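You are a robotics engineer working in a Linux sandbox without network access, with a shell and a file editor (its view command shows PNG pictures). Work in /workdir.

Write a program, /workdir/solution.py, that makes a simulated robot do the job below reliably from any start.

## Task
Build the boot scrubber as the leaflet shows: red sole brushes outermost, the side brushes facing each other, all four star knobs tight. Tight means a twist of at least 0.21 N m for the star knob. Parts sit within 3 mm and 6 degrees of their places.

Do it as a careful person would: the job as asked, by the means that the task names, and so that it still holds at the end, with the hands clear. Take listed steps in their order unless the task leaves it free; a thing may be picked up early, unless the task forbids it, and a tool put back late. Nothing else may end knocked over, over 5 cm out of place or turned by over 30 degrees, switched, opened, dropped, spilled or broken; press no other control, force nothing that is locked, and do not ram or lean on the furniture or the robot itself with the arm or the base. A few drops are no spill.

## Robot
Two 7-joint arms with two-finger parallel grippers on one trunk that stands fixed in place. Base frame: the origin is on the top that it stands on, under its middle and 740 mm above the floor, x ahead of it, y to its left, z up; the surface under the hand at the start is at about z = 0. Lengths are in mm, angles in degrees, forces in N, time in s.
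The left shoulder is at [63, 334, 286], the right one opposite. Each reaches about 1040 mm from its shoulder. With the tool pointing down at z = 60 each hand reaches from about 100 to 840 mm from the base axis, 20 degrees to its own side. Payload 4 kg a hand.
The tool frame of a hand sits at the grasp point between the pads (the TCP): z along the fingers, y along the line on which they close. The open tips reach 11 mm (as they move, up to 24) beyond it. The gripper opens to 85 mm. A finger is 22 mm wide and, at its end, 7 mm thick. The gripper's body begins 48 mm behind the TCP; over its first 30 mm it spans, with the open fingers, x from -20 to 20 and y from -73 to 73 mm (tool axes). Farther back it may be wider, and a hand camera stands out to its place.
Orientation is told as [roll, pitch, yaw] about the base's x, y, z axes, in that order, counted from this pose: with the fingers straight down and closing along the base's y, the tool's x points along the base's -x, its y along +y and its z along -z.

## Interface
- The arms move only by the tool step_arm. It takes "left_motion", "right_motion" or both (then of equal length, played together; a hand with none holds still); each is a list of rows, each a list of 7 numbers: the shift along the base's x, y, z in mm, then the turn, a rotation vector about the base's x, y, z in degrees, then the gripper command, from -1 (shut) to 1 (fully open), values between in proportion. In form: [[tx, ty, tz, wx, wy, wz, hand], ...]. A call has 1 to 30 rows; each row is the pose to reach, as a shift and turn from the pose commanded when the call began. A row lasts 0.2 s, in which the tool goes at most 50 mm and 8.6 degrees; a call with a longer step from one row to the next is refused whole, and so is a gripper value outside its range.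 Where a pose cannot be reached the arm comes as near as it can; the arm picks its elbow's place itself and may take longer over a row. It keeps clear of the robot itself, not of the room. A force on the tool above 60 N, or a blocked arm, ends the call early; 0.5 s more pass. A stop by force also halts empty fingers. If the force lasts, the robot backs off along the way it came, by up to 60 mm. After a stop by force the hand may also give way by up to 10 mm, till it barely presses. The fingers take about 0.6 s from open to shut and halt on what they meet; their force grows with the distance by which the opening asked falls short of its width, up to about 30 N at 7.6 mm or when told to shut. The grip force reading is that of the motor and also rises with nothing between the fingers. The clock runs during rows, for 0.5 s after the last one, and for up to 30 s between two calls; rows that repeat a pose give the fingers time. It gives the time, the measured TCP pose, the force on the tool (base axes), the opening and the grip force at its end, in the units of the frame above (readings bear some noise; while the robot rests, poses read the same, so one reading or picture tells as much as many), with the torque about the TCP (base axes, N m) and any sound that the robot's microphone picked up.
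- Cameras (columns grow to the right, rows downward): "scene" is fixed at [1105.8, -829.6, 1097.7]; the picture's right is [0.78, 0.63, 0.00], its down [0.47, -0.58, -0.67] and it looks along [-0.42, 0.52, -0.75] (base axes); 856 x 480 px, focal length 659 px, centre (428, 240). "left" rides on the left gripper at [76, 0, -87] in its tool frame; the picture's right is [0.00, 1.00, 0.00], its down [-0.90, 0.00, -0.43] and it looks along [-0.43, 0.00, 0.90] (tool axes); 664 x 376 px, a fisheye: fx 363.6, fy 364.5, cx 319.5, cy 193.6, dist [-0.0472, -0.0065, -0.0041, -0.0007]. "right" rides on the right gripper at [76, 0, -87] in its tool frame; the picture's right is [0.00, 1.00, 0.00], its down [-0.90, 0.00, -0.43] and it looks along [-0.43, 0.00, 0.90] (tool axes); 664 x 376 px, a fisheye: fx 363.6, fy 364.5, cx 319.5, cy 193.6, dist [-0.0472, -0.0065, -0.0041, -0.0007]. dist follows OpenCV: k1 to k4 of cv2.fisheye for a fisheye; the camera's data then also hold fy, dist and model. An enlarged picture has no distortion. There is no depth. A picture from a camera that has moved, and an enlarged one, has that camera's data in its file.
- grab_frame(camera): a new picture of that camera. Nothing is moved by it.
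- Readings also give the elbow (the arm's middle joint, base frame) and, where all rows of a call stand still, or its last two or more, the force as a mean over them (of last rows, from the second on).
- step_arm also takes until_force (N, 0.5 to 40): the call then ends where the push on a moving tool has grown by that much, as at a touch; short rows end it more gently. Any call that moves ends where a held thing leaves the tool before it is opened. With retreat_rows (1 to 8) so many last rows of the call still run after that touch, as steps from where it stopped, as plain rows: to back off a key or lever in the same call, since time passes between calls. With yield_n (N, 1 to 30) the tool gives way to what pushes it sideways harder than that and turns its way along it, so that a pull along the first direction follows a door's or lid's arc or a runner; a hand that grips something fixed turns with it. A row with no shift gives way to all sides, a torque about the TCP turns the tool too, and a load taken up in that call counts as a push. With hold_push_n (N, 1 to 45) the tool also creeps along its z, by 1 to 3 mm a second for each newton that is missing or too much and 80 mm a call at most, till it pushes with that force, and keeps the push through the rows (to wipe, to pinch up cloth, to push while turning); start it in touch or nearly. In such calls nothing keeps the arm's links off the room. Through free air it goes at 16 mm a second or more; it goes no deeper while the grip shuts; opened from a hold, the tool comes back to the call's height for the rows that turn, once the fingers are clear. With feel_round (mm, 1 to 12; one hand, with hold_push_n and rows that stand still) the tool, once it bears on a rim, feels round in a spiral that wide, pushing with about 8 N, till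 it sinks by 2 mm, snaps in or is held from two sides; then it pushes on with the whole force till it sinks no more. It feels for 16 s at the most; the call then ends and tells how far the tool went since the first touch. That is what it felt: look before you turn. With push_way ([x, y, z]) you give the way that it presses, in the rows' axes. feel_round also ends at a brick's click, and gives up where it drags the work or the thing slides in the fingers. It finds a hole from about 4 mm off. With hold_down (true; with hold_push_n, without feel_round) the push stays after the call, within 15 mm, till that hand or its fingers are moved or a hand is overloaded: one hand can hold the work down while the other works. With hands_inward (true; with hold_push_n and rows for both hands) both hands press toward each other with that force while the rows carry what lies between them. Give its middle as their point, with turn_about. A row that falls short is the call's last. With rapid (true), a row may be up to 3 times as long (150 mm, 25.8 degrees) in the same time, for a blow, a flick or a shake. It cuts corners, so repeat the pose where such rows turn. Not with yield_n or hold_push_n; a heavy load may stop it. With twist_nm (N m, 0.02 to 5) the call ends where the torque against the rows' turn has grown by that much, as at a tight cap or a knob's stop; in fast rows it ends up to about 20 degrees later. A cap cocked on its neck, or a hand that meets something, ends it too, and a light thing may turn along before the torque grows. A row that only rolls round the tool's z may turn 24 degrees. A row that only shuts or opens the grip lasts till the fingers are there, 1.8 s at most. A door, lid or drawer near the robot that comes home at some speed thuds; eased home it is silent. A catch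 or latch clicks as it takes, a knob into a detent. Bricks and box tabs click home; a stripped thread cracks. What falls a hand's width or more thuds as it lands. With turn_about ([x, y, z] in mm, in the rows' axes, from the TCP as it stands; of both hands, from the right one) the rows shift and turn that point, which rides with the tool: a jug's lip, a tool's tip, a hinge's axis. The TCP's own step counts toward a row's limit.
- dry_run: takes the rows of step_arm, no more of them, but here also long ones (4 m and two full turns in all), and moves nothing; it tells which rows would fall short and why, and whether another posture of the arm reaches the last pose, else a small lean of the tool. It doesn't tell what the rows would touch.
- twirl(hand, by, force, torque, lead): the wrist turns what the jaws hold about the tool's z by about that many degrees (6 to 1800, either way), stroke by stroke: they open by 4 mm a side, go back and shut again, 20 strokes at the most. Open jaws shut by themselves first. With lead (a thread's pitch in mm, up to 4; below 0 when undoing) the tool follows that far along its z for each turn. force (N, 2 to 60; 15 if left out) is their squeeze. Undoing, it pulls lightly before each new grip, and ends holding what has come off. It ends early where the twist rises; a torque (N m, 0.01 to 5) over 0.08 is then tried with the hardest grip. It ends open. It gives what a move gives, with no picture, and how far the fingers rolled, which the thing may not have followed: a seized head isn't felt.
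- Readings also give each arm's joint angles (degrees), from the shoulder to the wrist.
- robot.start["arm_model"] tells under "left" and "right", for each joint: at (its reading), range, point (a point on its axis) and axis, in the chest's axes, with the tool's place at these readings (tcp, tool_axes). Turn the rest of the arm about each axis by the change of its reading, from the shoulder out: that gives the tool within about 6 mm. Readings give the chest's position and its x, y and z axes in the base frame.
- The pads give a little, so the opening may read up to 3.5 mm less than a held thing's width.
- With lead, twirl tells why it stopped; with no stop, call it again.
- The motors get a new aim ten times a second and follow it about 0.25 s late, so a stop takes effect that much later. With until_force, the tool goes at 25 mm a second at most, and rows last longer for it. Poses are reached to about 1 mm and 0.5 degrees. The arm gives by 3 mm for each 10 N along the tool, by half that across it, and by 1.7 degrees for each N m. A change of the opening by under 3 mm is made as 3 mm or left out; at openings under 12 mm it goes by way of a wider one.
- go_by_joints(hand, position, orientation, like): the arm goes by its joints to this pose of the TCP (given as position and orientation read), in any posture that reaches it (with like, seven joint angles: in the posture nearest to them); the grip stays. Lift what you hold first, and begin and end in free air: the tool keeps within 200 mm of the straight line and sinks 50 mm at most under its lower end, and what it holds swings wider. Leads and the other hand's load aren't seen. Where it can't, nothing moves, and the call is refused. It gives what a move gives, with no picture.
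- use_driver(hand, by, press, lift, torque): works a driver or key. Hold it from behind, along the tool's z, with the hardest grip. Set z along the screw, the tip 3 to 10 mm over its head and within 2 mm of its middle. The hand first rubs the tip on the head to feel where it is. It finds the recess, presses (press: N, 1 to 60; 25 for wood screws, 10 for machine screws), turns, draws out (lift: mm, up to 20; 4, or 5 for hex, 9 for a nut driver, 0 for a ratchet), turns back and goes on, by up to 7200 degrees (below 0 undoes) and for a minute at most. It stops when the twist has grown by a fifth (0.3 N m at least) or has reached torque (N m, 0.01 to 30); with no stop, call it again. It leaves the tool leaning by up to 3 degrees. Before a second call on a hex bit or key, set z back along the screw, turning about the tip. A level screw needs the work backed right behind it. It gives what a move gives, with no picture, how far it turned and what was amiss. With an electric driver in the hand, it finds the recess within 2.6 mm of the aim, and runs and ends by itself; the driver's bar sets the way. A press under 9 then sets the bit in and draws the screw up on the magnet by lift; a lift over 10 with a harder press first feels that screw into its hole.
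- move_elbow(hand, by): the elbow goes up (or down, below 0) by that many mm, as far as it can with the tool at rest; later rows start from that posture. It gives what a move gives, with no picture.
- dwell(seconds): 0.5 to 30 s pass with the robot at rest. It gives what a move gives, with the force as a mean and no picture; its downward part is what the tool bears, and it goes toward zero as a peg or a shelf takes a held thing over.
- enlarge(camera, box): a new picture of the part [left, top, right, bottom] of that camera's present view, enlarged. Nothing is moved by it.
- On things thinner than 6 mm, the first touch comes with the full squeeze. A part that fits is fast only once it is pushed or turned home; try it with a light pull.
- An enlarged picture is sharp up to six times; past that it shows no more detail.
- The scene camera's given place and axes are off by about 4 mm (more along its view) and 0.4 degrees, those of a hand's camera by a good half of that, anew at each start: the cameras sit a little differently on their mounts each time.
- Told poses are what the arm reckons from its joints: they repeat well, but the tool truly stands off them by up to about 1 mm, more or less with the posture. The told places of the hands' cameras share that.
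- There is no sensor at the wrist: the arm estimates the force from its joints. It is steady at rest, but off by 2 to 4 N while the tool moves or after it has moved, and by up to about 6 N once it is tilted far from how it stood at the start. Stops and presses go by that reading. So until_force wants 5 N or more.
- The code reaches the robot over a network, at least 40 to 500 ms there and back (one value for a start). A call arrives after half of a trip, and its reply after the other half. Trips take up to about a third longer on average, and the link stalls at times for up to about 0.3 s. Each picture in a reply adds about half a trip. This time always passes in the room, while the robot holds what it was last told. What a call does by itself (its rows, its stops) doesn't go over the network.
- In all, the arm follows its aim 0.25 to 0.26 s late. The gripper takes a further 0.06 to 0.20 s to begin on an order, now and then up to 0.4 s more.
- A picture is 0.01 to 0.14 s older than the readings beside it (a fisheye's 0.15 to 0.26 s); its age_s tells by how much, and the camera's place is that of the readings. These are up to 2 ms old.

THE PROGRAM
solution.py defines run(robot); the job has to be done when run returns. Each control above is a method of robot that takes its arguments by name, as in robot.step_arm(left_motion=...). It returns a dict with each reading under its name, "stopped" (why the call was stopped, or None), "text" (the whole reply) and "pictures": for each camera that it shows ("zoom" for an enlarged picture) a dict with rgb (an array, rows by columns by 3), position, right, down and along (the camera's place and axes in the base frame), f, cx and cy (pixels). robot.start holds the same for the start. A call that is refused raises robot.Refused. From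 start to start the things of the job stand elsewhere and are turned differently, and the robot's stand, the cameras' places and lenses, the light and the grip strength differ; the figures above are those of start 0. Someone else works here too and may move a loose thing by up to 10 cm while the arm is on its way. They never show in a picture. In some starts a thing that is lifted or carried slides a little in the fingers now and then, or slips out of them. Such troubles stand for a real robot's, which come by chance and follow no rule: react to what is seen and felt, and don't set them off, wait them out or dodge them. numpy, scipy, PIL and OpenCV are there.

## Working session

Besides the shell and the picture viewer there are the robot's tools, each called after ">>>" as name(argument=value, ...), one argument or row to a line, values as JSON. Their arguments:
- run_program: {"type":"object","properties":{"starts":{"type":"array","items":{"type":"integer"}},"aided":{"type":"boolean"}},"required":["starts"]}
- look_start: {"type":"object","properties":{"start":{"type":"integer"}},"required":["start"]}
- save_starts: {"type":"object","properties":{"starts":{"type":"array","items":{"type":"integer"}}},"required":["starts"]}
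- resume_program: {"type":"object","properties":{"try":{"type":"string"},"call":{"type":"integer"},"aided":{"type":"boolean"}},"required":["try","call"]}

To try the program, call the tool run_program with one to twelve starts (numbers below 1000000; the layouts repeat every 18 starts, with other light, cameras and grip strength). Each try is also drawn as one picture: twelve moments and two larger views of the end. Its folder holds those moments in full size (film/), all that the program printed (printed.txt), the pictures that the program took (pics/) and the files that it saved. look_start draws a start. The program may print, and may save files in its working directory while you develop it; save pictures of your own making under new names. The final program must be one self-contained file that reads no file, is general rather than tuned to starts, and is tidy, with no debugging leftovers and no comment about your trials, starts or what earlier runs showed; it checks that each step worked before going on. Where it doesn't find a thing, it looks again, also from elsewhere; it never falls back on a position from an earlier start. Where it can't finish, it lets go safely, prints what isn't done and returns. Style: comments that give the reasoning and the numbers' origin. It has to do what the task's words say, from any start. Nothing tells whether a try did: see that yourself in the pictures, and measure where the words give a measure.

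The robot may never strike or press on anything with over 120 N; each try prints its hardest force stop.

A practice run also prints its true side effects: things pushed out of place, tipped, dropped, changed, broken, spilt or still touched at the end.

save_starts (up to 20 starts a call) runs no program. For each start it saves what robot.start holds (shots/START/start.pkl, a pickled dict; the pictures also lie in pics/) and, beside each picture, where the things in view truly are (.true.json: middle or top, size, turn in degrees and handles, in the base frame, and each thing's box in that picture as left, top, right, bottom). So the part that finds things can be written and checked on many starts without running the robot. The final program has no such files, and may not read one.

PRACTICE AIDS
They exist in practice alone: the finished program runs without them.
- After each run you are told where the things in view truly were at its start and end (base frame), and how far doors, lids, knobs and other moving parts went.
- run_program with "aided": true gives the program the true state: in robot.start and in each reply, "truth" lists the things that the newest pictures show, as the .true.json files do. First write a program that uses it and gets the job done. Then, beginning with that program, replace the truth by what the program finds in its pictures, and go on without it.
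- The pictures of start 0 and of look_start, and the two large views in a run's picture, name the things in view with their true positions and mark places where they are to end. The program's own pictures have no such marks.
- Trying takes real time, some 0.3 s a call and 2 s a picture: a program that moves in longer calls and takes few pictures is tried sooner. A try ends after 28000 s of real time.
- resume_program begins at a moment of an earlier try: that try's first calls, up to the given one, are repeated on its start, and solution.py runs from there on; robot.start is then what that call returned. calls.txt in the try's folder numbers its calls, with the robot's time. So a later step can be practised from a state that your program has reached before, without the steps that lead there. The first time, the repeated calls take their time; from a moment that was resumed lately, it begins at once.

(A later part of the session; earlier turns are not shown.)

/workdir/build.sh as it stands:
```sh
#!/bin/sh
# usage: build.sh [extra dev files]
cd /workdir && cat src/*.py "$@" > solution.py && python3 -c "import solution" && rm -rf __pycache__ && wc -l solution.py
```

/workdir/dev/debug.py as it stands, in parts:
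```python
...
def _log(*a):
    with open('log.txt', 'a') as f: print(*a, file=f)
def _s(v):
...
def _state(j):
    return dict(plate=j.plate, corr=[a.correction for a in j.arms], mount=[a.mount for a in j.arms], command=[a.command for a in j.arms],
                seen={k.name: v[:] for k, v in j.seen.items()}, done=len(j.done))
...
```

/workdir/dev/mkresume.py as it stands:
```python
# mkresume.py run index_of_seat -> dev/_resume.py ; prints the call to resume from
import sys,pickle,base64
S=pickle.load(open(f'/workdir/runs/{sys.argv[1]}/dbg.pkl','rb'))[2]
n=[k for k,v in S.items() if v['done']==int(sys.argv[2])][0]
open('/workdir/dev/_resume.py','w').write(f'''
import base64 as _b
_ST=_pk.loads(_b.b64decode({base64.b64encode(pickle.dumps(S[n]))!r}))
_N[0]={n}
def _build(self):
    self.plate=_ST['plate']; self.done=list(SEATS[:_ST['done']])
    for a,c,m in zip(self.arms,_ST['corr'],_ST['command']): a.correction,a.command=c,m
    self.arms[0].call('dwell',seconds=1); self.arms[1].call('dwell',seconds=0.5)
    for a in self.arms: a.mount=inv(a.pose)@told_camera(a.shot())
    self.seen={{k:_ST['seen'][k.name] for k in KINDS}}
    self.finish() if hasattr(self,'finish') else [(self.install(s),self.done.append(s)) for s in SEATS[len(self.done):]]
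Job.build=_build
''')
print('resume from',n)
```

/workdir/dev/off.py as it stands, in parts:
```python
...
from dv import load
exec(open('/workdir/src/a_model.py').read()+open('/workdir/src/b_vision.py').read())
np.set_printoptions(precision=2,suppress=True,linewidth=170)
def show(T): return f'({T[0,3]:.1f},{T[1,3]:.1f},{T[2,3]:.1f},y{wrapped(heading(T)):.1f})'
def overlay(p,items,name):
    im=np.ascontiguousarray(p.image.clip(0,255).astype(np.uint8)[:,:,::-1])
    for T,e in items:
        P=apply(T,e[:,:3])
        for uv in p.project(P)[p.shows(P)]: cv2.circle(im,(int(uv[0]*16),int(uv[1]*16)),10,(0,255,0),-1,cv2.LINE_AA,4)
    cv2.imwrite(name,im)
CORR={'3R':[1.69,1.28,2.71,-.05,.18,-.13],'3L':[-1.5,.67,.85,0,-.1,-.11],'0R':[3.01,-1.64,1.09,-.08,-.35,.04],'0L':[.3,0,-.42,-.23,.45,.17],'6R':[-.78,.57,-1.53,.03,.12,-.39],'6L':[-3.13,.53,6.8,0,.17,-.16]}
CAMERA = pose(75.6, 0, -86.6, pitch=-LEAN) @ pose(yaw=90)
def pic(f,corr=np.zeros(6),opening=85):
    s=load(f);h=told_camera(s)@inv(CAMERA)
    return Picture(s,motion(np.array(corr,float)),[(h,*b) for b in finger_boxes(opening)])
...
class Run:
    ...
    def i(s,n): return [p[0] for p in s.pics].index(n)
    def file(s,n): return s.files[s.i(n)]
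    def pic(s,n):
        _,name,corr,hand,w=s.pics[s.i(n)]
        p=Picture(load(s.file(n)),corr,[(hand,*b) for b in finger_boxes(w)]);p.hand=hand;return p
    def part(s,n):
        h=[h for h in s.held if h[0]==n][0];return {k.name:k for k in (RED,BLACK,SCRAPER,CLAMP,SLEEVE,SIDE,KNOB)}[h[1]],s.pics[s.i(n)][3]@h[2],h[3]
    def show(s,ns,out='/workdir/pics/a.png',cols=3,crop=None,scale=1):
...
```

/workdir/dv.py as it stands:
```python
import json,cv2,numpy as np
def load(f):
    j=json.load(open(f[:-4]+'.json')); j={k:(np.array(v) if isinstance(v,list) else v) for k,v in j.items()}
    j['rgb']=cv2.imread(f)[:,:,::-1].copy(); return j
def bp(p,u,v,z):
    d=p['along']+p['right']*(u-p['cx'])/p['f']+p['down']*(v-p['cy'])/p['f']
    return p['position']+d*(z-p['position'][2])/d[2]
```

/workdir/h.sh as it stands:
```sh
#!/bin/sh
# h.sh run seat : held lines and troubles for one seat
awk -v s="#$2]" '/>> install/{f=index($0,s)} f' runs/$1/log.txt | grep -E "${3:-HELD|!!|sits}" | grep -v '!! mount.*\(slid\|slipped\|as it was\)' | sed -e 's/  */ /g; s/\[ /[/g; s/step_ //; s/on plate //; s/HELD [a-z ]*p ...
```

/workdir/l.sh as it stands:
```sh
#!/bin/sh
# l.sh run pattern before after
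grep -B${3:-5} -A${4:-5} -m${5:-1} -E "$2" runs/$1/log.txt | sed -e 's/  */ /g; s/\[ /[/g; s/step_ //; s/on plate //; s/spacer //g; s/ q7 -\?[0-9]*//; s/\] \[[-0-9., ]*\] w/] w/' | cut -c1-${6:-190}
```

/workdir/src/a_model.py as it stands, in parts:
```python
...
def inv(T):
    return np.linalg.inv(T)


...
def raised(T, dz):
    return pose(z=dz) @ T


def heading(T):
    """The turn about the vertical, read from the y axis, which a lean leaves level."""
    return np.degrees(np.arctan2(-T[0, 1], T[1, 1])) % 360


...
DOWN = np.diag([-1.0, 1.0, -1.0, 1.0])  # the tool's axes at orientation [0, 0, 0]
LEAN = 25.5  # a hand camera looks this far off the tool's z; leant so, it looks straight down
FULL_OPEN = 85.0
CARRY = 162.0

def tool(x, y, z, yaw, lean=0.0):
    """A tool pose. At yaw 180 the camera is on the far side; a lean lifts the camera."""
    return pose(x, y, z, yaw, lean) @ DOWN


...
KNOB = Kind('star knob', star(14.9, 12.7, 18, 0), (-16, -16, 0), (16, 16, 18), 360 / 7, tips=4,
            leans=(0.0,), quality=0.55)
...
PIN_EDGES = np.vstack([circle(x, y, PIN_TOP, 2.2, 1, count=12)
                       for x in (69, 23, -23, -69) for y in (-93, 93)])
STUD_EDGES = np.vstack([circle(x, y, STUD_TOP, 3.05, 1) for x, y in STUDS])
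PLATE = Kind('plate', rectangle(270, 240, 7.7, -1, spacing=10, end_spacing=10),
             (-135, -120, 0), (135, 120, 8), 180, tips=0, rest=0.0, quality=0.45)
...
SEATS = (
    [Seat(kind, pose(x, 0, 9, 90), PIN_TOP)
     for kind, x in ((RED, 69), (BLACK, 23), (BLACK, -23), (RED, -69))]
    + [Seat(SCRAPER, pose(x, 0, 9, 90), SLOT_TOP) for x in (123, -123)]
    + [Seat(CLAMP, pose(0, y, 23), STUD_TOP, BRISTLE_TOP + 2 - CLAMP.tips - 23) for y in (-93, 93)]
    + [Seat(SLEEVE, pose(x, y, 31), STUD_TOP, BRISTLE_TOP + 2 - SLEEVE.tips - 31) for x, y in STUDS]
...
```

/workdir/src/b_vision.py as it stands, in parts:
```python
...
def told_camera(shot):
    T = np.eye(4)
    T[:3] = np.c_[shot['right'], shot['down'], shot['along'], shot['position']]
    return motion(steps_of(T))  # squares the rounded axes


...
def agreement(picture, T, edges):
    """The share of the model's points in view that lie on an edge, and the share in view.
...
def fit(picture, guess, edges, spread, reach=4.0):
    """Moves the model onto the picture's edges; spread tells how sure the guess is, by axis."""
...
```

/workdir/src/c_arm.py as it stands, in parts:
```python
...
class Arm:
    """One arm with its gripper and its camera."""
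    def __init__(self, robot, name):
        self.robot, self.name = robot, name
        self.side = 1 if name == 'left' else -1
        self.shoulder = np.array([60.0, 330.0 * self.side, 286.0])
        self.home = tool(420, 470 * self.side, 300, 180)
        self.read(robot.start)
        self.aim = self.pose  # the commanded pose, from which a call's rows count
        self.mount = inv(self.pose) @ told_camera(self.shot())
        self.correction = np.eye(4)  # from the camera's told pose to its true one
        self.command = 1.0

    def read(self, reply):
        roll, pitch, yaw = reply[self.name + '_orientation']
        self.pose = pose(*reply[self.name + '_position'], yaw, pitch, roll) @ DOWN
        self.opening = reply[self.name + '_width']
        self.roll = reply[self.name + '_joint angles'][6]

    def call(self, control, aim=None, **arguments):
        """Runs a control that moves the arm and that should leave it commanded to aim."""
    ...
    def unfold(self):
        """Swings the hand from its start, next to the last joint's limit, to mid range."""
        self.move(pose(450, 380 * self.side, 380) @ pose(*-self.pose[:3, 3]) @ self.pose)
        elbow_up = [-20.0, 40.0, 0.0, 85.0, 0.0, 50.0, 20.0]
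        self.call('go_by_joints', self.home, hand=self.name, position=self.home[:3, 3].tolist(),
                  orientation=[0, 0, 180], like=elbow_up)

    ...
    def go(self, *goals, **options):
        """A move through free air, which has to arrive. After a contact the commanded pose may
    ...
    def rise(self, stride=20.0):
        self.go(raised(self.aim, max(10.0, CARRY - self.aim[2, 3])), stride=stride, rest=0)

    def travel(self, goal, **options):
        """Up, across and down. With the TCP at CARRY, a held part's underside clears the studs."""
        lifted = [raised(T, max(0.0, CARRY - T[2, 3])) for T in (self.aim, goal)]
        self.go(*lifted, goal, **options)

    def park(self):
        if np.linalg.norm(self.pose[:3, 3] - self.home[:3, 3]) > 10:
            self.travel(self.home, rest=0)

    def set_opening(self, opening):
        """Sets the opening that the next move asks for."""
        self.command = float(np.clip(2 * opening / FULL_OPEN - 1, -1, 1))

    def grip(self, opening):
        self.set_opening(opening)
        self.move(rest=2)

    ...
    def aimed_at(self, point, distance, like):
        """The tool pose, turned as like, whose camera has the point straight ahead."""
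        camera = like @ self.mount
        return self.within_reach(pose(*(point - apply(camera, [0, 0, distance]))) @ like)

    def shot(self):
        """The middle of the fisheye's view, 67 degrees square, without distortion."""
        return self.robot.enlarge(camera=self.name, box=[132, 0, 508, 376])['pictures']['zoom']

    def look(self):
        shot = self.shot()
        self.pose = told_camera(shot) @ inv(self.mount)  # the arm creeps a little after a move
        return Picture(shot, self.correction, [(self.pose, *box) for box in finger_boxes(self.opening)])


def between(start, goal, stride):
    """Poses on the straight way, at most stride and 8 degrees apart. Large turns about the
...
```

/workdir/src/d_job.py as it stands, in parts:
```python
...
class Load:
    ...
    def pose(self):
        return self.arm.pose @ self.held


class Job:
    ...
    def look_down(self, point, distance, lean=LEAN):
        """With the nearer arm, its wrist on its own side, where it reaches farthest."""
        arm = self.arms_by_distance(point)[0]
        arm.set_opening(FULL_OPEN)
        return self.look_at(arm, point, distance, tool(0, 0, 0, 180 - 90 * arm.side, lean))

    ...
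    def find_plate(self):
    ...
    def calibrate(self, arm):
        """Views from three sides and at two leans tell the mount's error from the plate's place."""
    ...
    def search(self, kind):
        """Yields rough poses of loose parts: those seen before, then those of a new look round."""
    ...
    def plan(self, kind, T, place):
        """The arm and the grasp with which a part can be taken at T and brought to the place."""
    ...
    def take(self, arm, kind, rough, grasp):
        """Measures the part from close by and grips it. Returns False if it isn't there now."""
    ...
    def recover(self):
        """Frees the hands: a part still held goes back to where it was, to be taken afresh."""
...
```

```bash
cd /workdir && nproc && cat > dev/t13.py <<'E'
exec(open('/workdir/dev/off.py').read())
import re
def marks(n):
    kinds=[s.kind for s in SEATS[:n]]
    return np.vstack([STUD_EDGES[kinds.count(KNOB)*len(STUD_EDGES)//4:],PIN_EDGES[len(kinds)*len(PIN_EDGES)//4:]])
def items(s):
    R=Run(f'012_start{s}');seat=0;mount=False;seen=set()
    for l in open(R.d+'/log.txt'):
        m=re.search(r'>> install \[.*#(\d+)\]',l)
        if m: seat=int(m.group(1))
        if '>> mount' in l: mount=True
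        m=re.search(r'measure_plate \[pic(\d+)\]',l)
        if m and mount:
            mount=False
            if seat in seen: continue
            seen.add(seat)
            n=int(m.group(1));yield R,seat,n
if __name__=='__main__':
  for s in map(int,sys.argv[1:]):
    for R,seat,n in items(s):
        p=R.pic(n);k,T,P=R.part(n);M=marks(seat);p.blocks.append((T,np.array(k.low)-1,np.array(k.high)+1))
        P0=pose(*P[:2,3],0,heading(P))
        out=[]
        for w,sp in ((.05,(5,5,.01,.01,.01,1)),(.05,(5,5,2,.01,.01,1)),(.5,(5,5,2,.01,.01,1))):
            F=fit(p,P0,np.vstack([M,PLATE.edges*[1,1,1,1,1,1,1,w]]),sp,2.5)
            out.append(show(F)+' %.2f %.2f'%(agreement(p,F,M)[0],agreement(p,F,PLATE.edges)[0]))
        print(s,seat,n,R.pics[R.i(n)][1][0],*out)
E
python3 dev/t13.py 5 8 6 4
```

```text
2
5 0 43 r (460.1,43.5,-0.0,y0.3) 0.77 0.50 (459.8,43.7,-0.7,y0.3) 0.98 0.30 (459.9,43.7,-0.7,y0.3) 1.00 0.50
5 1 95 r (460.2,43.3,-0.0,y0.2) 0.72 0.47 (460.0,43.4,-0.7,y0.2) 1.00 0.27 (460.0,43.5,-0.7,y0.2) 1.00 0.40
8 0 42 r (512.8,-14.0,0.0,y-1.7) 0.95 0.87 (512.8,-14.1,0.1,y-1.7) 0.96 0.87 (512.8,-14.0,0.1,y-1.7) 1.00 0.87
8 1 62 r (513.1,-14.6,-0.0,y-1.8) 0.96 0.90 (513.1,-14.6,-0.1,y-1.8) 0.96 0.90 (513.1,-14.6,-0.1,y-1.8) 1.00 0.90
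8 2 82 r (512.8,-13.5,-0.0,y-1.7) 0.96 0.90 (512.8,-13.4,-0.1,y-1.7) 0.96 0.93 (512.8,-13.4,-0.1,y-1.7) 0.96 0.90
8 3 102 r (512.9,-14.2,-0.0,y-1.7) 0.98 0.90 (512.9,-14.1,-0.2,y-1.7) 0.98 0.87 (512.9,-14.1,-0.2,y-1.7) 1.00 0.87
8 4 122 r (512.7,-14.0,-0.0,y-1.7) 1.00 0.87 (512.6,-14.0,-0.1,y-1.7) 1.00 0.87 (512.6,-14.0,-0.1,y-1.7) 1.00 0.87
8 5 184 r (512.8,-13.5,0.0,y-1.7) 0.89 0.57 (512.9,-13.6,0.5,y-1.7) 1.00 0.57 (512.9,-13.6,0.5,y-1.7) 1.00 0.57
8 6 209 l (513.5,-14.7,-0.0,y-1.0) 0.97 0.52 (513.6,-14.7,-0.2,y-1.0) 1.00 0.50 (513.6,-14.8,-0.2,y-1.0) 1.00 0.51
6 0 42 r (465.0,-5.6,0.0,y-4.9) 0.98 0.90 (465.0,-5.6,0.0,y-4.9) 0.98 0.90 (465.0,-5.6,-0.0,y-4.9) 1.00 0.90
6 1 62 r (465.0,-6.0,-0.0,y-4.9) 0.92 0.90 (465.0,-5.9,-0.2,y-4.9) 0.90 0.90 (464.9,-5.9,-0.2,y-4.9) 0.94 0.90
6 2 82 r (465.1,-5.8,0.0,y-4.9) 0.96 0.88 (465.1,-5.8,0.0,y-4.9) 0.96 0.88 (465.1,-5.8,-0.0,y-5.0) 0.96 0.88
6 3 102 r (465.1,-5.7,-0.0,y-4.9) 0.96 0.86 (465.1,-5.7,-0.1,y-4.9) 0.96 0.86 (465.0,-5.6,-0.1,y-4.9) 0.96 0.86
6 4 124 r (465.1,-5.8,0.0,y-4.9) 1.00 0.92 (465.1,-5.8,0.1,y-4.9) 1.00 0.92 (465.1,-5.7,0.1,y-4.9) 1.00 0.92
6 5 144 r (465.1,-5.6,-0.0,y-4.9) 1.00 0.63 (465.1,-5.6,-0.1,y-4.9) 1.00 0.63 (465.1,-5.5,-0.1,y-4.9) 1.00 0.63
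6 6 256 l (465.3,-5.5,-0.0,y-4.7) 1.00 0.45 (465.4,-5.5,-0.2,y-4.7) 1.00 0.45 (465.4,-5.5,-0.2,y-4.7) 1.00 0.45
6 7 278 l (465.6,-5.2,-0.0,y-4.7) 1.00 0.49 (465.7,-5.2,-0.3,y-4.7) 1.00 0.49 (465.7,-5.1,-0.3,y-4.7) 1.00 0.49
6 8 332 r (464.9,-4.9,-0.0,y-4.9) 1.00 0.91 (465.0,-4.8,-0.3,y-4.9) 1.00 0.87 (464.9,-4.8,-0.1,y-4.9) 1.00 0.87
6 9 352 r (465.1,-6.3,-0.0,y-4.7) 1.00 0.89 (465.1,-6.2,-0.2,y-4.8) 1.00 0.83 (465.1,-6.2,-0.1,y-4.8) 1.00 0.83
6 10 372 r (465.4,-5.5,-0.0,y-4.9) 1.00 0.56 (465.4,-5.4,-0.3,y-4.9) 1.00 0.57 (465.4,-5.4,-0.3,y-4.9) 1.00 0.57
6 11 398 r (465.6,-6.9,-0.0,y-4.9) 0.96 0.95 (465.6,-6.9,-0.1,y-4.9) 0.96 0.95 (465.7,-6.8,-0.2,y-4.9) 0.96 0.95
6 12 417 l (465.7,-5.7,-0.0,y-4.7) 1.00 0.88 (465.7,-5.7,-0.1,y-4.7) 1.00 0.88 (465.7,-5.6,-0.1,y-4.7) 1.00 0.88
6 13 439 l (465.4,-5.3,0.0,y-4.7) 0.80 0.45 (465.4,-5.3,0.0,y-4.7) 0.80 0.45 (465.4,-5.3,0.0,y-4.6) 0.80 0.48
6 14 560 l (465.2,-5.3,0.0,y-4.6) 0.88 0.65 (465.3,-5.3,0.6,y-4.6) 0.87 0.59 (465.2,-5.3,0.6,y-4.7) 0.84 0.59
6 15 602 l (466.0,-5.4,-0.0,y-4.4) 1.00 0.39 (465.8,-5.2,-0.5,y-4.4) 1.00 0.39 (465.9,-5.1,-0.5,y-4.3) 1.00 0.39
6 16 644 l (465.5,-4.5,-0.0,y-4.8) 1.00 0.45 (465.4,-4.5,-0.4,y-4.8) 1.00 0.45 (465.5,-4.4,-0.3,y-4.9) 1.00 0.46
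6 17 685 l (465.7,-5.0,-0.0,y-4.8) 1.00 0.04 (465.6,-5.1,-0.4,y-4.8) 1.00 0.04 (467.0,-7.2,-1.4,y-5.8) 1.00 0.14
4 0 42 r (491.8,-11.3,-0.0,y4.9) 0.95 0.93 (491.8,-11.1,-0.5,y4.9) 1.00 0.93 (491.8,-11.1,-0.4,y4.9) 1.00 0.93
4 1 62 r (491.9,-11.3,-0.0,y4.9) 0.78 0.90 (491.8,-11.1,-0.7,y4.9) 1.00 0.93 (491.8,-11.1,-0.7,y4.9) 1.00 0.93
4 2 82 r (491.9,-11.1,-0.0,y4.9) 1.00 0.91 (491.8,-11.0,-0.3,y4.9) 1.00 0.90 (491.9,-11.0,-0.3,y4.9) 1.00 0.90
4 3 102 r (491.8,-10.9,-0.0,y4.9) 0.80 0.87 (491.6,-10.7,-0.6,y4.9) 1.00 0.90 (491.7,-10.7,-0.6,y4.9) 1.00 0.90
4 4 122 r (491.6,-11.0,-0.0,y4.9) 0.69 0.86 (491.4,-10.8,-0.7,y4.9) 1.00 0.87 (491.4,-10.8,-0.7,y4.9) 1.00 0.87
4 5 142 r (492.1,-11.3,-0.0,y4.9) 0.67 0.57 (491.9,-11.1,-0.7,y4.9) 1.00 0.57 (491.9,-11.1,-0.7,y4.9) 1.00 0.57
4 6 167 l (491.1,-9.5,0.0,y4.8) 1.00 0.53 (491.1,-9.5,0.0,y4.8) 1.00 0.53 (491.1,-9.4,-0.0,y4.8) 1.00 0.49
4 7 189 l (490.9,-9.3,-0.0,y4.8) 0.86 0.51 (490.9,-9.3,-0.1,y4.8) 0.94 0.51 (491.0,-9.2,-0.2,y4.9) 0.94 0.51
4 8 210 r (491.4,-10.9,-0.0,y4.9) 1.00 0.50 (491.5,-10.8,-0.4,y4.9) 1.00 0.50 (491.5,-10.9,-0.1,y4.9) 1.00 0.62
4 9 230 r (491.4,-10.5,-0.0,y4.9) 1.00 0.69 (491.4,-10.4,-0.3,y4.9) 1.00 0.67 (491.4,-10.5,-0.1,y4.9) 1.00 0.67
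4 10 250 r (491.0,-10.7,-0.0,y4.9) 1.00 0.33 (491.0,-10.7,-0.2,y4.9) 1.00 0.33 (491.0,-10.7,-0.2,y4.9) 1.00 0.33
4 11 276 r (491.4,-10.9,-0.0,y4.9) 1.00 0.91 (491.4,-10.8,-0.1,y4.9) 1.00 0.91 (491.5,-10.9,-0.1,y4.8) 1.00 0.91
4 12 295 l (490.8,-9.3,0.0,y4.8) 0.97 0.90 (490.9,-9.3,0.1,y4.8) 0.97 0.90 (490.8,-9.3,0.1,y4.8) 0.97 0.90
4 13 318 l (491.2,-9.4,0.0,y4.9) 0.80 0.44 (491.1,-9.4,0.3,y4.9) 0.80 0.44 (491.1,-9.4,0.3,y4.9) 0.80 0.44
4 14 371 l (491.0,-9.3,-0.0,y4.9) 1.00 0.68 (490.9,-9.3,-0.3,y5.0) 1.00 0.68 (491.1,-9.5,0.7,y4.9) 1.00 0.64
4 15 413 l (491.6,-9.2,-0.0,y4.8) 1.00 0.15 (491.5,-9.0,-0.3,y4.8) 1.00 0.13 (492.6,-7.6,-0.4,y5.5) 1.00 0.18
4 16 455 l (491.2,-8.3,-0.0,y4.8) 1.00 0.79 (491.2,-8.3,-0.0,y4.8) 1.00 0.79 (491.3,-8.3,0.4,y4.8) 0.94 0.78
```

```bash
cd /workdir && python3 - <<'E'
import re,glob,numpy as np
np.set_printoptions(precision=2,suppress=True)
rows=[]
for f in sorted(glob.glob('/workdir/runs/012_start*/log.txt')):
    prev=None
    for l in open(f):
        m=re.match(r'\s+(\d+) step_ (.) t [\d.]+ <(\S+) (\S+) (\S+) r(\S+) p(\S+) y(\S+)> err \[(.*?)\] F',l)
        if not m: continue
        v=np.array(m.groups()[2:8],float);e=np.array(m.group(9).split(),float)
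        ok='stopped' not in l and np.abs(e).max()<2
        if prev is not None and ok and prev[0]==m.group(2):
            d=v-prev[1];d[5]=(d[5]+180)%360-180
            aimshift=(v[:3]-e)-(prev[1][:3]-0.7*prev[2])
            if np.abs(aimshift[:2]).max()<0.15: rows.append((abs(aimshift[2]),*d))
        prev=(m.group(2),v,e) if ok else None
rows=np.array(rows)
for a,b in ((0,.5),(.5,6),(6,12),(12,35),(35,200)):
    r=rows[(rows[:,0]>=a)&(rows[:,0]<b)];print(a,b,len(r),r[:,[1,2,4,5,6]].std(0))
E
```

```text
0 0.5 205 [ 0.37  0.34  0.32  0.23 52.42]
0.5 6 17 [0.19 0.25 0.17 0.22 0.1 ]
6 12 73 [0.44 0.46 0.15 0.21 0.13]
12 35 214 [0.46 0.41 0.11 0.14 2.17]
35 200 185 [0.39 0.38 0.1  0.12 0.12]
```

```bash
cd /workdir && ./h.sh 012_start4 17 'take|!!|plate|set_down| 5[01][0-9] ' 170 | head -24 | sed 's/F .*w /w /'; ./h.sh 012_start7 16 'take|!!|plate|set_down|loose' 170 | head -12
```

```text
 !! take the right hand ended 11 mm short (None)
 measure_plate [pic496] -> False pic496 plate <491.2 -8.3 0 r0 p0 y4.8> 
 500 r t 1427.9 <399.0 -30.2 269.9 r0 p25.6 y-89.9> err [-0.8 0.1 -0.2] w 85.2 
 502 r t 1431.7 <695.5 -32.0 270.2 r-0.1 p25.5 y-89.9> err [0.2 0.4 0.1] w 85.2 
 504 r t 1435.2 <549.6 -230.2 270.2 r0 p25.6 y-89.9> err [-0.2 0.1 0.1] w 85.2 
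 506 r t 1438.2 <399.7 -230.9 269.7 r0.0 p25.5 y-89.9> err [-0.1 -0.6 -0.4] w 85.2 
 508 r t 1441.9 <700.1 -230.1 270.3 r-0.1 p25.5 y-89.9> err [0.3 0.2 0.2] w 85.2 
 510 r t 1446.7 <419.1 -469.7 300.6 r0.0 p0.0 y179.8> err [-0.9 0.3 0.6] w 85.2 
 511 l t 1451.8 <550.7 230.5 269.1 r-0.2 p25.4 y89.9> err [-0.1 0.4 0.3] w 85.2 
 513 l t 1454.7 <400.9 230.5 268.6 r-0.2 p25.4 y89.9> err [0.1 0.4 -0.2] w 85.2 
 515 l t 1458.5 <701.3 230.0 268.9 r-0.2 p25.4 y89.9> err [0.5 -0.1 0.1] w 85.2 
 !! find_plate the plate isn't to be seen
 517 l t 1463.2 <418.9 470.0 299.8 r0.1 p0.1 y180.0> err [-1.1 0 -0.2] w 85.2 
 518 r t 1467.4 <491.5 -38.3 270.3 r-0.1 p25.3 y-90.2> err [0.5 0.3 0.2] w 85.2 
 measure_plate [pic519] -> False pic519 plate <491.2 -8.3 0 r0 p0 y4.8> 
 !! find_plate the plate isn't to be seen
 measure_plate [pic542] -> False pic542 plate <491.2 -8.3 0 r0 p0 y4.8> 
 !! find_plate the plate isn't to be seen
 measure_plate [pic565] -> False pic565 plate <491.2 -8.3 0 r0 p0 y4.8> 
 !! find_plate the plate isn't to be seen
 measure_plate [pic588] -> False pic588 plate <491.2 -8.3 0 r0 p0 y4.8> 
 !! find_plate the plate isn't to be seen
 !! install the star knob couldn't be fitted
 take [left star knob <466.2 436.6 4.1 r0 p0 y26.8> <466.2 436.6 31.2 r0.0 p0.0 y84.3>] -> True pic479 T <467.1 437.3 5.0 r0 p0.0 y27.1> 
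 481 [-0.1 0.1 0 0 0 0.1] <-93.5 439.1 34.9 r0 p0 y32.8> q [0.8 0.9] w 32.0
>> set_down [<508.1 -102.0 97.0 r0.0 p0.0 y-5.7>] call 481
 take [right star knob <508.1 -102.0 97.0 r0.0 p0.0 y-5.7> <508.1 -102.0 124.1 r0.0 p0.0 y-95.7>] -> False pic488 
 loose [pic499 star knob] -> [<396.2 434.4 5.4 r0.0 p0.0 y27.2>] pic499 
 take [left star knob <396.2 434.4 5.4 r0.0 p0.0 y27.2> <396.2 434.4 32.6 r0.0 p0.0 y84.3>] -> True pic505 T <397.6 435.4 5.0 r0 p0.0 y27.4> 
 507 [0 0.1 0 0 0 0.2] <-162.6 431.2 34.9 r0 p0 y33.3> q [0.78 0.88] w 32.0
>> set_down [<508.1 -102.0 97.0 r0.0 p0.0 y-5.7>] call 507
 take [right star knob <508.1 -102.0 97.0 r0.0 p0.0 y-5.7> <508.1 -102.0 124.1 r0.0 p0.0 y-95.7>] -> False pic514 
 !! fetch no loose star knob is to be seen within reach
 measure_plate [pic524] -> False pic524 plate <517.3 -9.5 0 r0.0 p0.0 y-5.7> 
 !! find_plate the plate isn't to be seen
```

```bash
cd /workdir && ./l.sh 012_start4 'right hand ended' 8 0 1 170 | sed 's/F .*w /w /'; python3 - <<'E'
exec(open('/workdir/dev/off.py').read())
R=Run('012_start4');P=pose(491.2,-8.3,0,4.8)
overlay(R.pic(496),[(P,np.vstack([STUD_EDGES,PLATE.edges]))],'/tmp/o.png');a=cv2.imread('/tmp/o.png')
R=Run('012_start7');b=cv2.imread(R.file(488))
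cv2.imwrite('pics/a.png',np.hstack([a,b]))
E
```

```text
 487 l t 1403.7 <590.8 -85.3 163.4 r0.1 p0.3 y141.9> err [-0.1 0.1 0.4] w 85.2 
 knob_gap [left star knob#16] -> -0.52 pic488 
 tighten [left star knob#16] -> None pic488 
>> install [star knob#17] call 488
>> fetch [star knob#17] call 488
 489 l t 1409.1 <421.0 469.6 300.5 r0.0 p0.0 y180.0> err [1. -0.4 0.5] w 85.2 
 490 r t 1413.1 <408.6 -83.2 100.6 r2.2 p0.1 y-85.0> err [4.7 1.6 9.8] w 86.5 
 491 r t 1414.6 <409.1 -83.0 100.4 r2.1 p0.1 y-85.1> err [5.2 1.8 9.6] w 86.5 
 !! take the right hand ended 11 mm short (None)
```

View /workdir/pics/a.png

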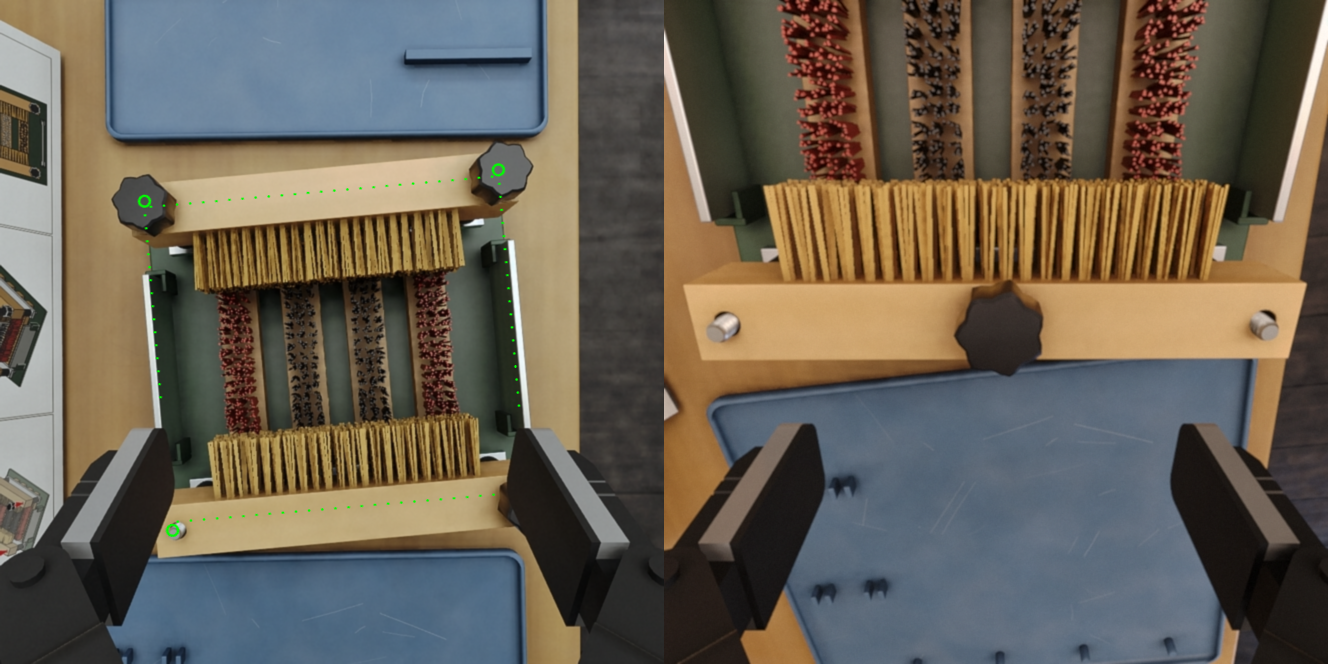

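```bash
cd /workdir && python3 - <<'E'
import re
def sub(f,a,b,n=1):
    s=open(f).read(); assert a in s,(f,a); open(f,'w').write(s.replace(a,b) if n==0 else s.replace(a,b,n))
sub('src/a_model.py',"FULL_OPEN = 85.0\n","CAMERA = pose(75.65, 0, -86.9, pitch=-LEAN) @ pose(yaw=90)  # in the tool, as pictures tell it\nFULL_OPEN = 85.0\n")
sub('src/c_arm.py',"""        self.read(robot.start)
        self.aim = self.pose  # the commanded pose, from which a call's rows count
        self.mount = inv(self.pose) @ told_camera(self.shot())
""","""        # The position readings stand up to 1.5 mm off the places told with the pictures. All is
        # reckoned as the pictures have it, so that offset is taken off the readings.
        self.offset = np.subtract(robot.start[name + '_position'],
                                  (told_camera(robot.start['pictures'][name]) @ inv(CAMERA))[:3, 3])
        self.read(robot.start)
        self.aim = self.pose  # the commanded pose, from which a call's rows count
""")
sub('src/c_arm.py',"self.pose = pose(*reply[self.name + '_position'], yaw, pitch, roll) @ DOWN","self.pose = pose(*(reply[self.name + '_position'] - self.offset), yaw, pitch, roll) @ DOWN")
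sub('src/c_arm.py',"        camera = like @ self.mount\n","        camera = like @ CAMERA\n")
sub('src/c_arm.py','''    def shot(self):
        """The middle of the fisheye's view, 67 degrees square, without distortion."""
        return self.robot.enlarge(camera=self.name, box=[132, 0, 508, 376])['pictures']['zoom']

    def look(self):
        shot = self.shot()
        self.pose = told_camera(shot) @ inv(self.mount)  # the arm creeps a little after a move
''','''    def look(self):
        """The middle of the fisheye's view, 67 degrees square, without distortion."""
        shot = self.robot.enlarge(camera=self.name, box=[132, 0, 508, 376])['pictures']['zoom']
        told = told_camera(shot) @ inv(CAMERA)
        self.offset += 0.2 * (self.pose - told)[:3, 3].clip(-1, 1)  # a mean, as readings are noisy
        self.pose = told
''')
sub('dev/debug.py',"mount=[a.mount for a in j.arms]","offset=[a.offset.copy() for a in j.arms]")
sub('dev/mkresume.py',"    for a in self.arms: a.mount=inv(a.pose)@told_camera(a.shot())\n","")
sub('dev/mkresume.py',"    self.arms[0].call('dwell',seconds=1)","    for a,o in zip(self.arms,_ST['offset']): a.offset=o\n    self.arms[0].call('dwell',seconds=1)")
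sub('dev/mkresume.py',"Job.build=_build\n","""Job.build=_build
_ainit=Arm.__init__
def _ai(self,robot,name):
    robot.start.setdefault('pictures',{{}})
    if name not in robot.start['pictures']: robot.start['pictures'][name]=robot.grab_frame(camera=name)['pictures'][name]
    _ainit(self,robot,name)
Arm.__init__=_ai
""")
sub('dev/off.py',"CAMERA = pose(75.6, 0, -86.6, pitch=-LEAN) @ pose(yaw=90)\n","")
E
cat > dev/x_drop.py <<'E'

def _build(self):
    import random
    rnd = random.Random(int(abs(self.robot.start['left_position'][0]) * 10) + int(self.robot.start['pictures']['scene']['rgb'].sum()))
    for arm in self.arms: arm.unfold()
    self.find_plate()
    for arm in self.arms: self.calibrate(arm)
    for i in (8, 4, 1, 14, 6, 12, 9, 15):
        seat = SEATS[i]
        try:
            kind = seat.kind
            self.seen[kind] = [T for T in self.seen[kind] if T[2, 3] < 20]
            for rough in self.search(kind):
                arm, grasp = self.plan(kind, rough, rough)
                if arm is not None and self.take(arm, kind, rough, grasp): break
            else: continue
            h = rnd.choice([0, 20, 50, 90])
            if h: arm.go(raised(arm.aim, h), rest=0)
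            origin = self.load.origin
            arm.grip(kind.width + 5); self.load = None
            arm.rise()
            p = self.look_down(origin[:3, 3], 250)
            _log('DROP', kind.name, 30 + h, _s(p))
        except Trouble as e:
            _log('DROPFAIL', e); self.load = None; self.recover()
    # side views of the right hand's fingers
    r, l = self.arms
    l.park(); r.set_opening(45); r.travel(tool(520, -110, 300, 90))
    cam = pose(520, 130, 300) @ pose(roll=90)   # looks along -y
    for yaw in (0,):
        try:
            l.go(tool(520, 300, 380, 90)); l.go(tool(520, 190, 330, 90, 0) @ np.eye(4))
            l.go(pose(520, 190, 310) @ pose(roll=-55) @ tool(0, 0, 0, 90))
            for w, yw in ((45, 90), (22, 90), (0, 90), (85, 90), (45, 180)):
                r.set_opening(w); r.go(tool(520, -110, 300, yw), rest=5); _log('FINGER', w, _s(l.look()), _s(r.pose), r.opening)
        except Trouble as e: _log('FAIL', e)
Job.build = _build
E
./build.sh dev/debug.py dev/x_drop.py
```

```text
1142 solution.py
```

```bash
cd /workdir && python3 - <<'E'
s=open('dev/x_drop.py').read()
i=s.index("    # side views")
s=s[:i]+'''    r, l = self.arms
    try:
        l.park(); r.set_opening(45); r.travel(tool(520, -20, 300, 270))
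        l.go(tool(520, 300, 380, 270))
        l.go(pose(520, 130, 300) @ pose(roll=-62) @ tool(0, 0, 0, 270))
        for w, yw in ((45, 270), (22, 270), (0, 270), (85, 270), (45, 180)):
            r.set_opening(w); r.go(tool(520, -20, 300, yw), rest=5); _log('FINGER', w, _s(l.look()), _s(r.pose), r.opening)
    except Trouble as e: _log('FAIL', e)
Job.build = _build
'''
open('dev/x_drop.py','w').write(s)
E
./build.sh dev/debug.py dev/x_drop.py
```

```text
1139 solution.py
```

>>> run_program(
  starts=[0,1,2,3,4,5],
)

```text
start 0: the program ran to its end; ended at 254 s after 147 calls; force stops 0; side effects: none; picture: runs/013_start0/film.png
truly, at the start (base frame, mm): scrubber plate middle [537.0, -67.0, 53.0], turned 91.0 degrees; red sole brush middle [588.0, -330.0, 24.0], turned 91.0 degrees; black sole brush middle [646.0, -330.0, 24.0], turned 91.0 degrees; black sole brush middle [472.0, -331.0, 24.0], turned 91.0 degrees; red sole brush middle [530.0, -331.0, 24.0], turned 91.0 degrees; scraper bar middle [416.0, -335.0, 27.0], turned 91.0 degrees; clamp bar middle [658.0, 210.0, 17.0], turned 90.0 degrees; side brush middle [528.0, 210.0, 23.0], turned 90.0 degrees; scraper bar middle [376.0, -335.0, 27.0], turned 91.0 degrees; clamp bar middle [604.0, 210.0, 17.0], turned 90.0 degrees; side brush middle [428.0, 210.0, 23.0], turned 90.0 degrees; spacer sleeve middle [641.0, -480.0, 20.0], turned 91.0 degrees; spacer sleeve middle [571.0, -480.0, 20.0], turned 91.0 degrees; spacer sleeve middle [501.0, -481.0, 20.0], turned 91.0 degrees; spacer sleeve middle [431.0, -482.0, 20.0], turned 91.0 degrees; star knob middle [648.0, 368.0, 14.0], turned 90.0 degrees
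truly, at the end (base frame, mm): scrubber plate middle [537.0, -67.0, 53.0], turned 91.0 degrees; red sole brush middle [588.0, -330.0, 24.0], turned 91.0 degrees; black sole brush middle [646.0, -330.0, 24.0], turned 91.0 degrees; black sole brush middle [474.0, -331.0, 24.0], turned 90.0 degrees; red sole brush middle [530.0, -331.0, 24.0], turned 91.0 degrees; scraper bar middle [416.0, -335.0, 27.0], turned 91.0 degrees; clamp bar middle [658.0, 210.0, 17.0], turned 90.0 degrees; side brush middle [527.0, 209.0, 23.0], turned 90.0 degrees; scraper bar middle [377.0, -335.0, 27.0], turned 91.0 degrees; clamp bar middle [604.0, 210.0, 17.0], turned 90.0 degrees; side brush middle [428.0, 210.0, 23.0], turned 90.0 degrees; spacer sleeve middle [641.0, -480.0, 20.0], turned 89.0 degrees; spacer sleeve middle [571.0, -480.0, 20.0], turned 91.0 degrees; spacer sleeve middle [501.0, -481.0, 20.0], turned 91.0 degrees; spacer sleeve middle [431.0, -482.0, 20.0], turned 91.0 degrees; star knob middle [648.0, 368.0, 14.0], turned 90.0 degrees
done 0 calls 147 clock 253.4 real 349 cpu 17

start 1: the program ran to its end; ended at 256 s after 146 calls; force stops 0; side effects: none; picture: runs/013_start1/film.png
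truly, at the start (base frame, mm): scrubber plate middle [496.0, -4.0, 53.0], turned 92.0 degrees; red sole brush middle [539.0, -279.0, 24.0], turned 89.0 degrees; black sole brush middle [597.0, -280.0, 24.0], turned 89.0 degrees; black sole brush middle [423.0, -278.0, 24.0], turned 89.0 degrees; red sole brush middle [481.0, -279.0, 24.0], turned 89.0 degrees; scraper bar middle [367.0, -280.0, 27.0], turned 89.0 degrees; clamp bar middle [608.0, 260.0, 17.0], turned 90.0 degrees; side brush middle [478.0, 260.0, 23.0], turned 90.0 degrees; scraper bar middle [327.0, -280.0, 27.0], turned 89.0 degrees; clamp bar middle [554.0, 260.0, 17.0], turned 90.0 degrees; side brush middle [378.0, 260.0, 23.0], turned 90.0 degrees; spacer sleeve middle [588.0, -430.0, 20.0], turned 89.0 degrees; spacer sleeve middle [518.0, -429.0, 20.0], turned 89.0 degrees; spacer sleeve middle [448.0, -428.0, 20.0], turned 89.0 degrees; spacer sleeve middle [378.0, -427.0, 20.0], turned 89.0 degrees; star knob middle [598.0, 418.0, 14.0], turned 90.0 degrees
truly, at the end (base frame, mm): scrubber plate middle [496.0, -4.0, 53.0], turned 92.0 degrees; red sole brush middle [539.0, -279.0, 24.0], turned 89.0 degrees; black sole brush middle [597.0, -280.0, 24.0], turned 88.0 degrees; black sole brush middle [423.0, -278.0, 24.0], turned 89.0 degrees; red sole brush middle [481.0, -279.0, 24.0], turned 89.0 degrees; scraper bar middle [367.0, -280.0, 27.0], turned 89.0 degrees; clamp bar middle [608.0, 260.0, 17.0], turned 90.0 degrees; side brush middle [478.0, 260.0, 23.0], turned 90.0 degrees; scraper bar middle [327.0, -281.0, 27.0], turned 89.0 degrees; clamp bar middle [555.0, 260.0, 17.0], turned 89.0 degrees; side brush middle [378.0, 260.0, 23.0], turned 89.0 degrees; spacer sleeve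 middle [588.0, -431.0, 20.0], turned 87.0 degrees; spacer sleeve middle [518.0, -429.0, 20.0], turned 89.0 degrees; spacer sleeve middle [447.0, -428.0, 20.0], turned 87.0 degrees; spacer sleeve middle [378.0, -427.0, 20.0], turned 89.0 degrees; star knob middle [598.0, 418.0, 14.0], turned 90.0 degrees
done 0 calls 146 clock 255.3 real 360 cpu 18

start 2: the program ran to its end; ended at 265 s after 144 calls; force stops 0; side effects: none; picture: runs/013_start2/film.png
truly, at the start (base frame, mm): scrubber plate middle [615.0, -12.0, 53.0], turned 92.0 degrees; red sole brush middle [662.0, -310.0, 24.0], turned 86.0 degrees; black sole brush middle [720.0, -314.0, 24.0], turned 86.0 degrees; black sole brush middle [546.0, -302.0, 24.0], turned 86.0 degrees; red sole brush middle [604.0, -306.0, 24.0], turned 86.0 degrees; scraper bar middle [490.0, -301.0, 27.0], turned 86.0 degrees; clamp bar middle [711.0, 288.0, 17.0], turned 93.0 degrees; side brush middle [581.0, 281.0, 23.0], turned 93.0 degrees; scraper bar middle [450.0, -298.0, 27.0], turned 86.0 degrees; clamp bar middle [657.0, 285.0, 17.0], turned 93.0 degrees; side brush middle [482.0, 275.0, 23.0], turned 93.0 degrees; spacer sleeve middle [702.0, -463.0, 20.0], turned 86.0 degrees; spacer sleeve middle [632.0, -458.0, 20.0], turned 86.0 degrees; spacer sleeve middle [563.0, -454.0, 20.0], turned 86.0 degrees; spacer sleeve middle [493.0, -449.0, 20.0], turned 86.0 degrees; star knob middle [692.0, 446.0, 14.0], turned 93.0 degrees
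truly, at the end (base frame, mm): scrubber plate middle [615.0, -12.0, 53.0], turned 92.0 degrees; red sole brush middle [662.0, -310.0, 24.0], turned 86.0 degrees; black sole brush middle [720.0, -314.0, 24.0], turned 86.0 degrees; black sole brush middle [547.0, -301.0, 24.0], turned 85.0 degrees; red sole brush middle [604.0, -306.0, 24.0], turned 86.0 degrees; scraper bar middle [490.0, -301.0, 27.0], turned 86.0 degrees; clamp bar middle [711.0, 288.0, 17.0], turned 93.0 degrees; side brush middle [582.0, 276.0, 26.0], turned 93.0 degrees; scraper bar middle [400.0, -296.0, 8.0], turned 86.0 degrees; clamp bar middle [659.0, 286.0, 17.0], turned 94.0 degrees; side brush middle [482.0, 275.0, 23.0], turned 93.0 degrees; spacer sleeve middle [703.0, -464.0, 20.0], turned 77.0 degrees; spacer sleeve middle [633.0, -459.0, 20.0], turned 79.0 degrees; spacer sleeve middle [563.0, -454.0, 20.0], turned 86.0 degrees; spacer sleeve middle [493.0, -449.0, 20.0], turned 86.0 degrees; star knob middle [692.0, 446.0, 14.0], turned 93.0 degrees
done 0 calls 144 clock 264.4 real 368 cpu 18

start 3: the program ran to its end; ended at 276 s after 149 calls; force stops 0; side effects: none; picture: runs/013_start3/film.png
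truly, at the start (base frame, mm): scrubber plate middle [570.0, 40.0, 53.0], turned 91.0 degrees; red sole brush middle [607.0, -259.0, 24.0], turned 89.0 degrees; black sole brush middle [665.0, -260.0, 24.0], turned 89.0 degrees; black sole brush middle [491.0, -257.0, 24.0], turned 89.0 degrees; red sole brush middle [549.0, -258.0, 24.0], turned 89.0 degrees; scraper bar middle [435.0, -259.0, 27.0], turned 89.0 degrees; clamp bar middle [670.0, 336.0, 17.0], turned 91.0 degrees; side brush middle [540.0, 334.0, 23.0], turned 91.0 degrees; scraper bar middle [395.0, -258.0, 27.0], turned 89.0 degrees; clamp bar middle [616.0, 335.0, 17.0], turned 91.0 degrees; side brush middle [440.0, 333.0, 23.0], turned 91.0 degrees; spacer sleeve middle [655.0, -410.0, 20.0], turned 89.0 degrees; spacer sleeve middle [585.0, -409.0, 20.0], turned 89.0 degrees; spacer sleeve middle [515.0, -407.0, 20.0], turned 89.0 degrees; spacer sleeve middle [445.0, -406.0, 20.0], turned 89.0 degrees; star knob middle [657.0, 494.0, 14.0], turned 91.0 degrees
truly, at the end (base frame, mm): scrubber plate middle [570.0, 40.0, 53.0], turned 91.0 degrees; red sole brush middle [607.0, -259.0, 24.0], turned 89.0 degrees; black sole brush middle [665.0, -260.0, 24.0], turned 89.0 degrees; black sole brush middle [491.0, -257.0, 24.0], turned 89.0 degrees; red sole brush middle [549.0, -258.0, 24.0], turned 89.0 degrees; scraper bar middle [435.0, -258.0, 27.0], turned 88.0 degrees; clamp bar middle [670.0, 336.0, 17.0], turned 91.0 degrees; side brush middle [539.0, 333.0, 23.0], turned 90.0 degrees; scraper bar middle [395.0, -258.0, 27.0], turned 89.0 degrees; clamp bar middle [616.0, 335.0, 17.0], turned 91.0 degrees; side brush middle [440.0, 333.0, 23.0], turned 91.0 degrees; spacer sleeve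 middle [655.0, -410.0, 20.0], turned 89.0 degrees; spacer sleeve middle [585.0, -409.0, 20.0], turned 86.0 degrees; spacer sleeve middle [515.0, -407.0, 20.0], turned 89.0 degrees; spacer sleeve middle [445.0, -406.0, 20.0], turned 86.0 degrees; star knob middle [657.0, 494.0, 14.0], turned 91.0 degrees
done 0 calls 149 clock 275.6 real 382 cpu 17

start 4: the program ran to its end; ended at 284 s after 145 calls; force stops 0; side effects: none; picture: runs/013_start4/film.png
truly, at the start (base frame, mm): scrubber plate middle [491.0, -10.0, 53.0], turned 95.0 degrees; red sole brush middle [541.0, -283.0, 24.0], turned 91.0 degrees; black sole brush middle [599.0, -282.0, 24.0], turned 91.0 degrees; black sole brush middle [425.0, -285.0, 24.0], turned 91.0 degrees; red sole brush middle [483.0, -284.0, 24.0], turned 91.0 degrees; scraper bar middle [369.0, -289.0, 27.0], turned 91.0 degrees; clamp bar middle [618.0, 275.0, 17.0], turned 90.0 degrees; side brush middle [488.0, 274.0, 23.0], turned 90.0 degrees; scraper bar middle [329.0, -290.0, 27.0], turned 91.0 degrees; clamp bar middle [564.0, 274.0, 17.0], turned 90.0 degrees; side brush middle [388.0, 273.0, 23.0], turned 90.0 degrees; spacer sleeve middle [594.0, -432.0, 20.0], turned 91.0 degrees; spacer sleeve middle [524.0, -434.0, 20.0], turned 91.0 degrees; spacer sleeve middle [454.0, -435.0, 20.0], turned 91.0 degrees; spacer sleeve middle [384.0, -436.0, 20.0], turned 91.0 degrees; star knob middle [606.0, 432.0, 14.0], turned 90.0 degrees
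truly, at the end (base frame, mm): scrubber plate middle [491.0, -10.0, 53.0], turned 95.0 degrees; red sole brush middle [541.0, -283.0, 24.0], turned 91.0 degrees; black sole brush middle [599.0, -282.0, 24.0], turned 91.0 degrees; black sole brush middle [425.0, -286.0, 24.0], turned 91.0 degrees; red sole brush middle [483.0, -284.0, 24.0], turned 91.0 degrees; scraper bar middle [369.0, -289.0, 27.0], turned 91.0 degrees; clamp bar middle [618.0, 275.0, 17.0], turned 90.0 degrees; side brush middle [488.0, 272.0, 23.0], turned 90.0 degrees; scraper bar middle [329.0, -289.0, 27.0], turned 91.0 degrees; clamp bar middle [564.0, 274.0, 17.0], turned 90.0 degrees; side brush middle [388.0, 273.0, 23.0], turned 90.0 degrees; spacer sleeve middle [594.0, -433.0, 20.0], turned 91.0 degrees; spacer sleeve middle [524.0, -434.0, 20.0], turned 91.0 degrees; spacer sleeve middle [454.0, -435.0, 20.0], turned 74.0 degrees; spacer sleeve middle [384.0, -436.0, 20.0], turned 91.0 degrees; star knob middle [606.0, 432.0, 14.0], turned 90.0 degrees
done 0 calls 145 clock 283.4 real 389 cpu 17

start 5: the program ran to its end; ended at 254 s after 147 calls; force stops 0; side effects: none; picture: runs/013_start5/film.png
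truly, at the start (base frame, mm): scrubber plate middle [458.0, 45.0, 53.0], turned 90.0 degrees; red sole brush middle [563.0, -236.0, 24.0], turned 88.0 degrees; black sole brush middle [621.0, -238.0, 24.0], turned 88.0 degrees; black sole brush middle [447.0, -233.0, 24.0], turned 88.0 degrees; red sole brush middle [505.0, -235.0, 24.0], turned 88.0 degrees; scraper bar middle [391.0, -235.0, 27.0], turned 88.0 degrees; clamp bar middle [608.0, 310.0, 17.0], turned 90.0 degrees; side brush middle [478.0, 310.0, 23.0], turned 90.0 degrees; scraper bar middle [351.0, -234.0, 27.0], turned 88.0 degrees; clamp bar middle [554.0, 310.0, 17.0], turned 90.0 degrees; side brush middle [378.0, 310.0, 23.0], turned 90.0 degrees; spacer sleeve middle [610.0, -388.0, 20.0], turned 88.0 degrees; spacer sleeve middle [540.0, -386.0, 20.0], turned 88.0 degrees; spacer sleeve middle [470.0, -384.0, 20.0], turned 88.0 degrees; spacer sleeve middle [400.0, -382.0, 20.0], turned 88.0 degrees; star knob middle [598.0, 468.0, 14.0], turned 90.0 degrees
truly, at the end (base frame, mm): scrubber plate middle [458.0, 45.0, 53.0], turned 90.0 degrees; red sole brush middle [563.0, -236.0, 24.0], turned 88.0 degrees; black sole brush middle [621.0, -238.0, 24.0], turned 88.0 degrees; black sole brush middle [449.0, -280.0, 24.0], turned 87.0 degrees; red sole brush middle [505.0, -235.0, 24.0], turned 88.0 degrees; scraper bar middle [391.0, -235.0, 27.0], turned 89.0 degrees; clamp bar middle [609.0, 309.0, 17.0], turned 89.0 degrees; side brush middle [478.0, 310.0, 23.0], turned 90.0 degrees; scraper bar middle [351.0, -234.0, 27.0], turned 88.0 degrees; clamp bar middle [554.0, 310.0, 17.0], turned 90.0 degrees; side brush middle [378.0, 310.0, 23.0], turned 90.0 degrees; spacer sleeve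 middle [610.0, -388.0, 20.0], turned 88.0 degrees; spacer sleeve middle [541.0, -386.0, 20.0], turned 77.0 degrees; spacer sleeve middle [470.0, -384.0, 20.0], turned 88.0 degrees; spacer sleeve middle [400.0, -382.0, 20.0], turned 88.0 degrees; star knob middle [598.0, 468.0, 14.0], turned 90.0 degrees
done 0 calls 147 clock 254.0 real 352 cpu 18
```

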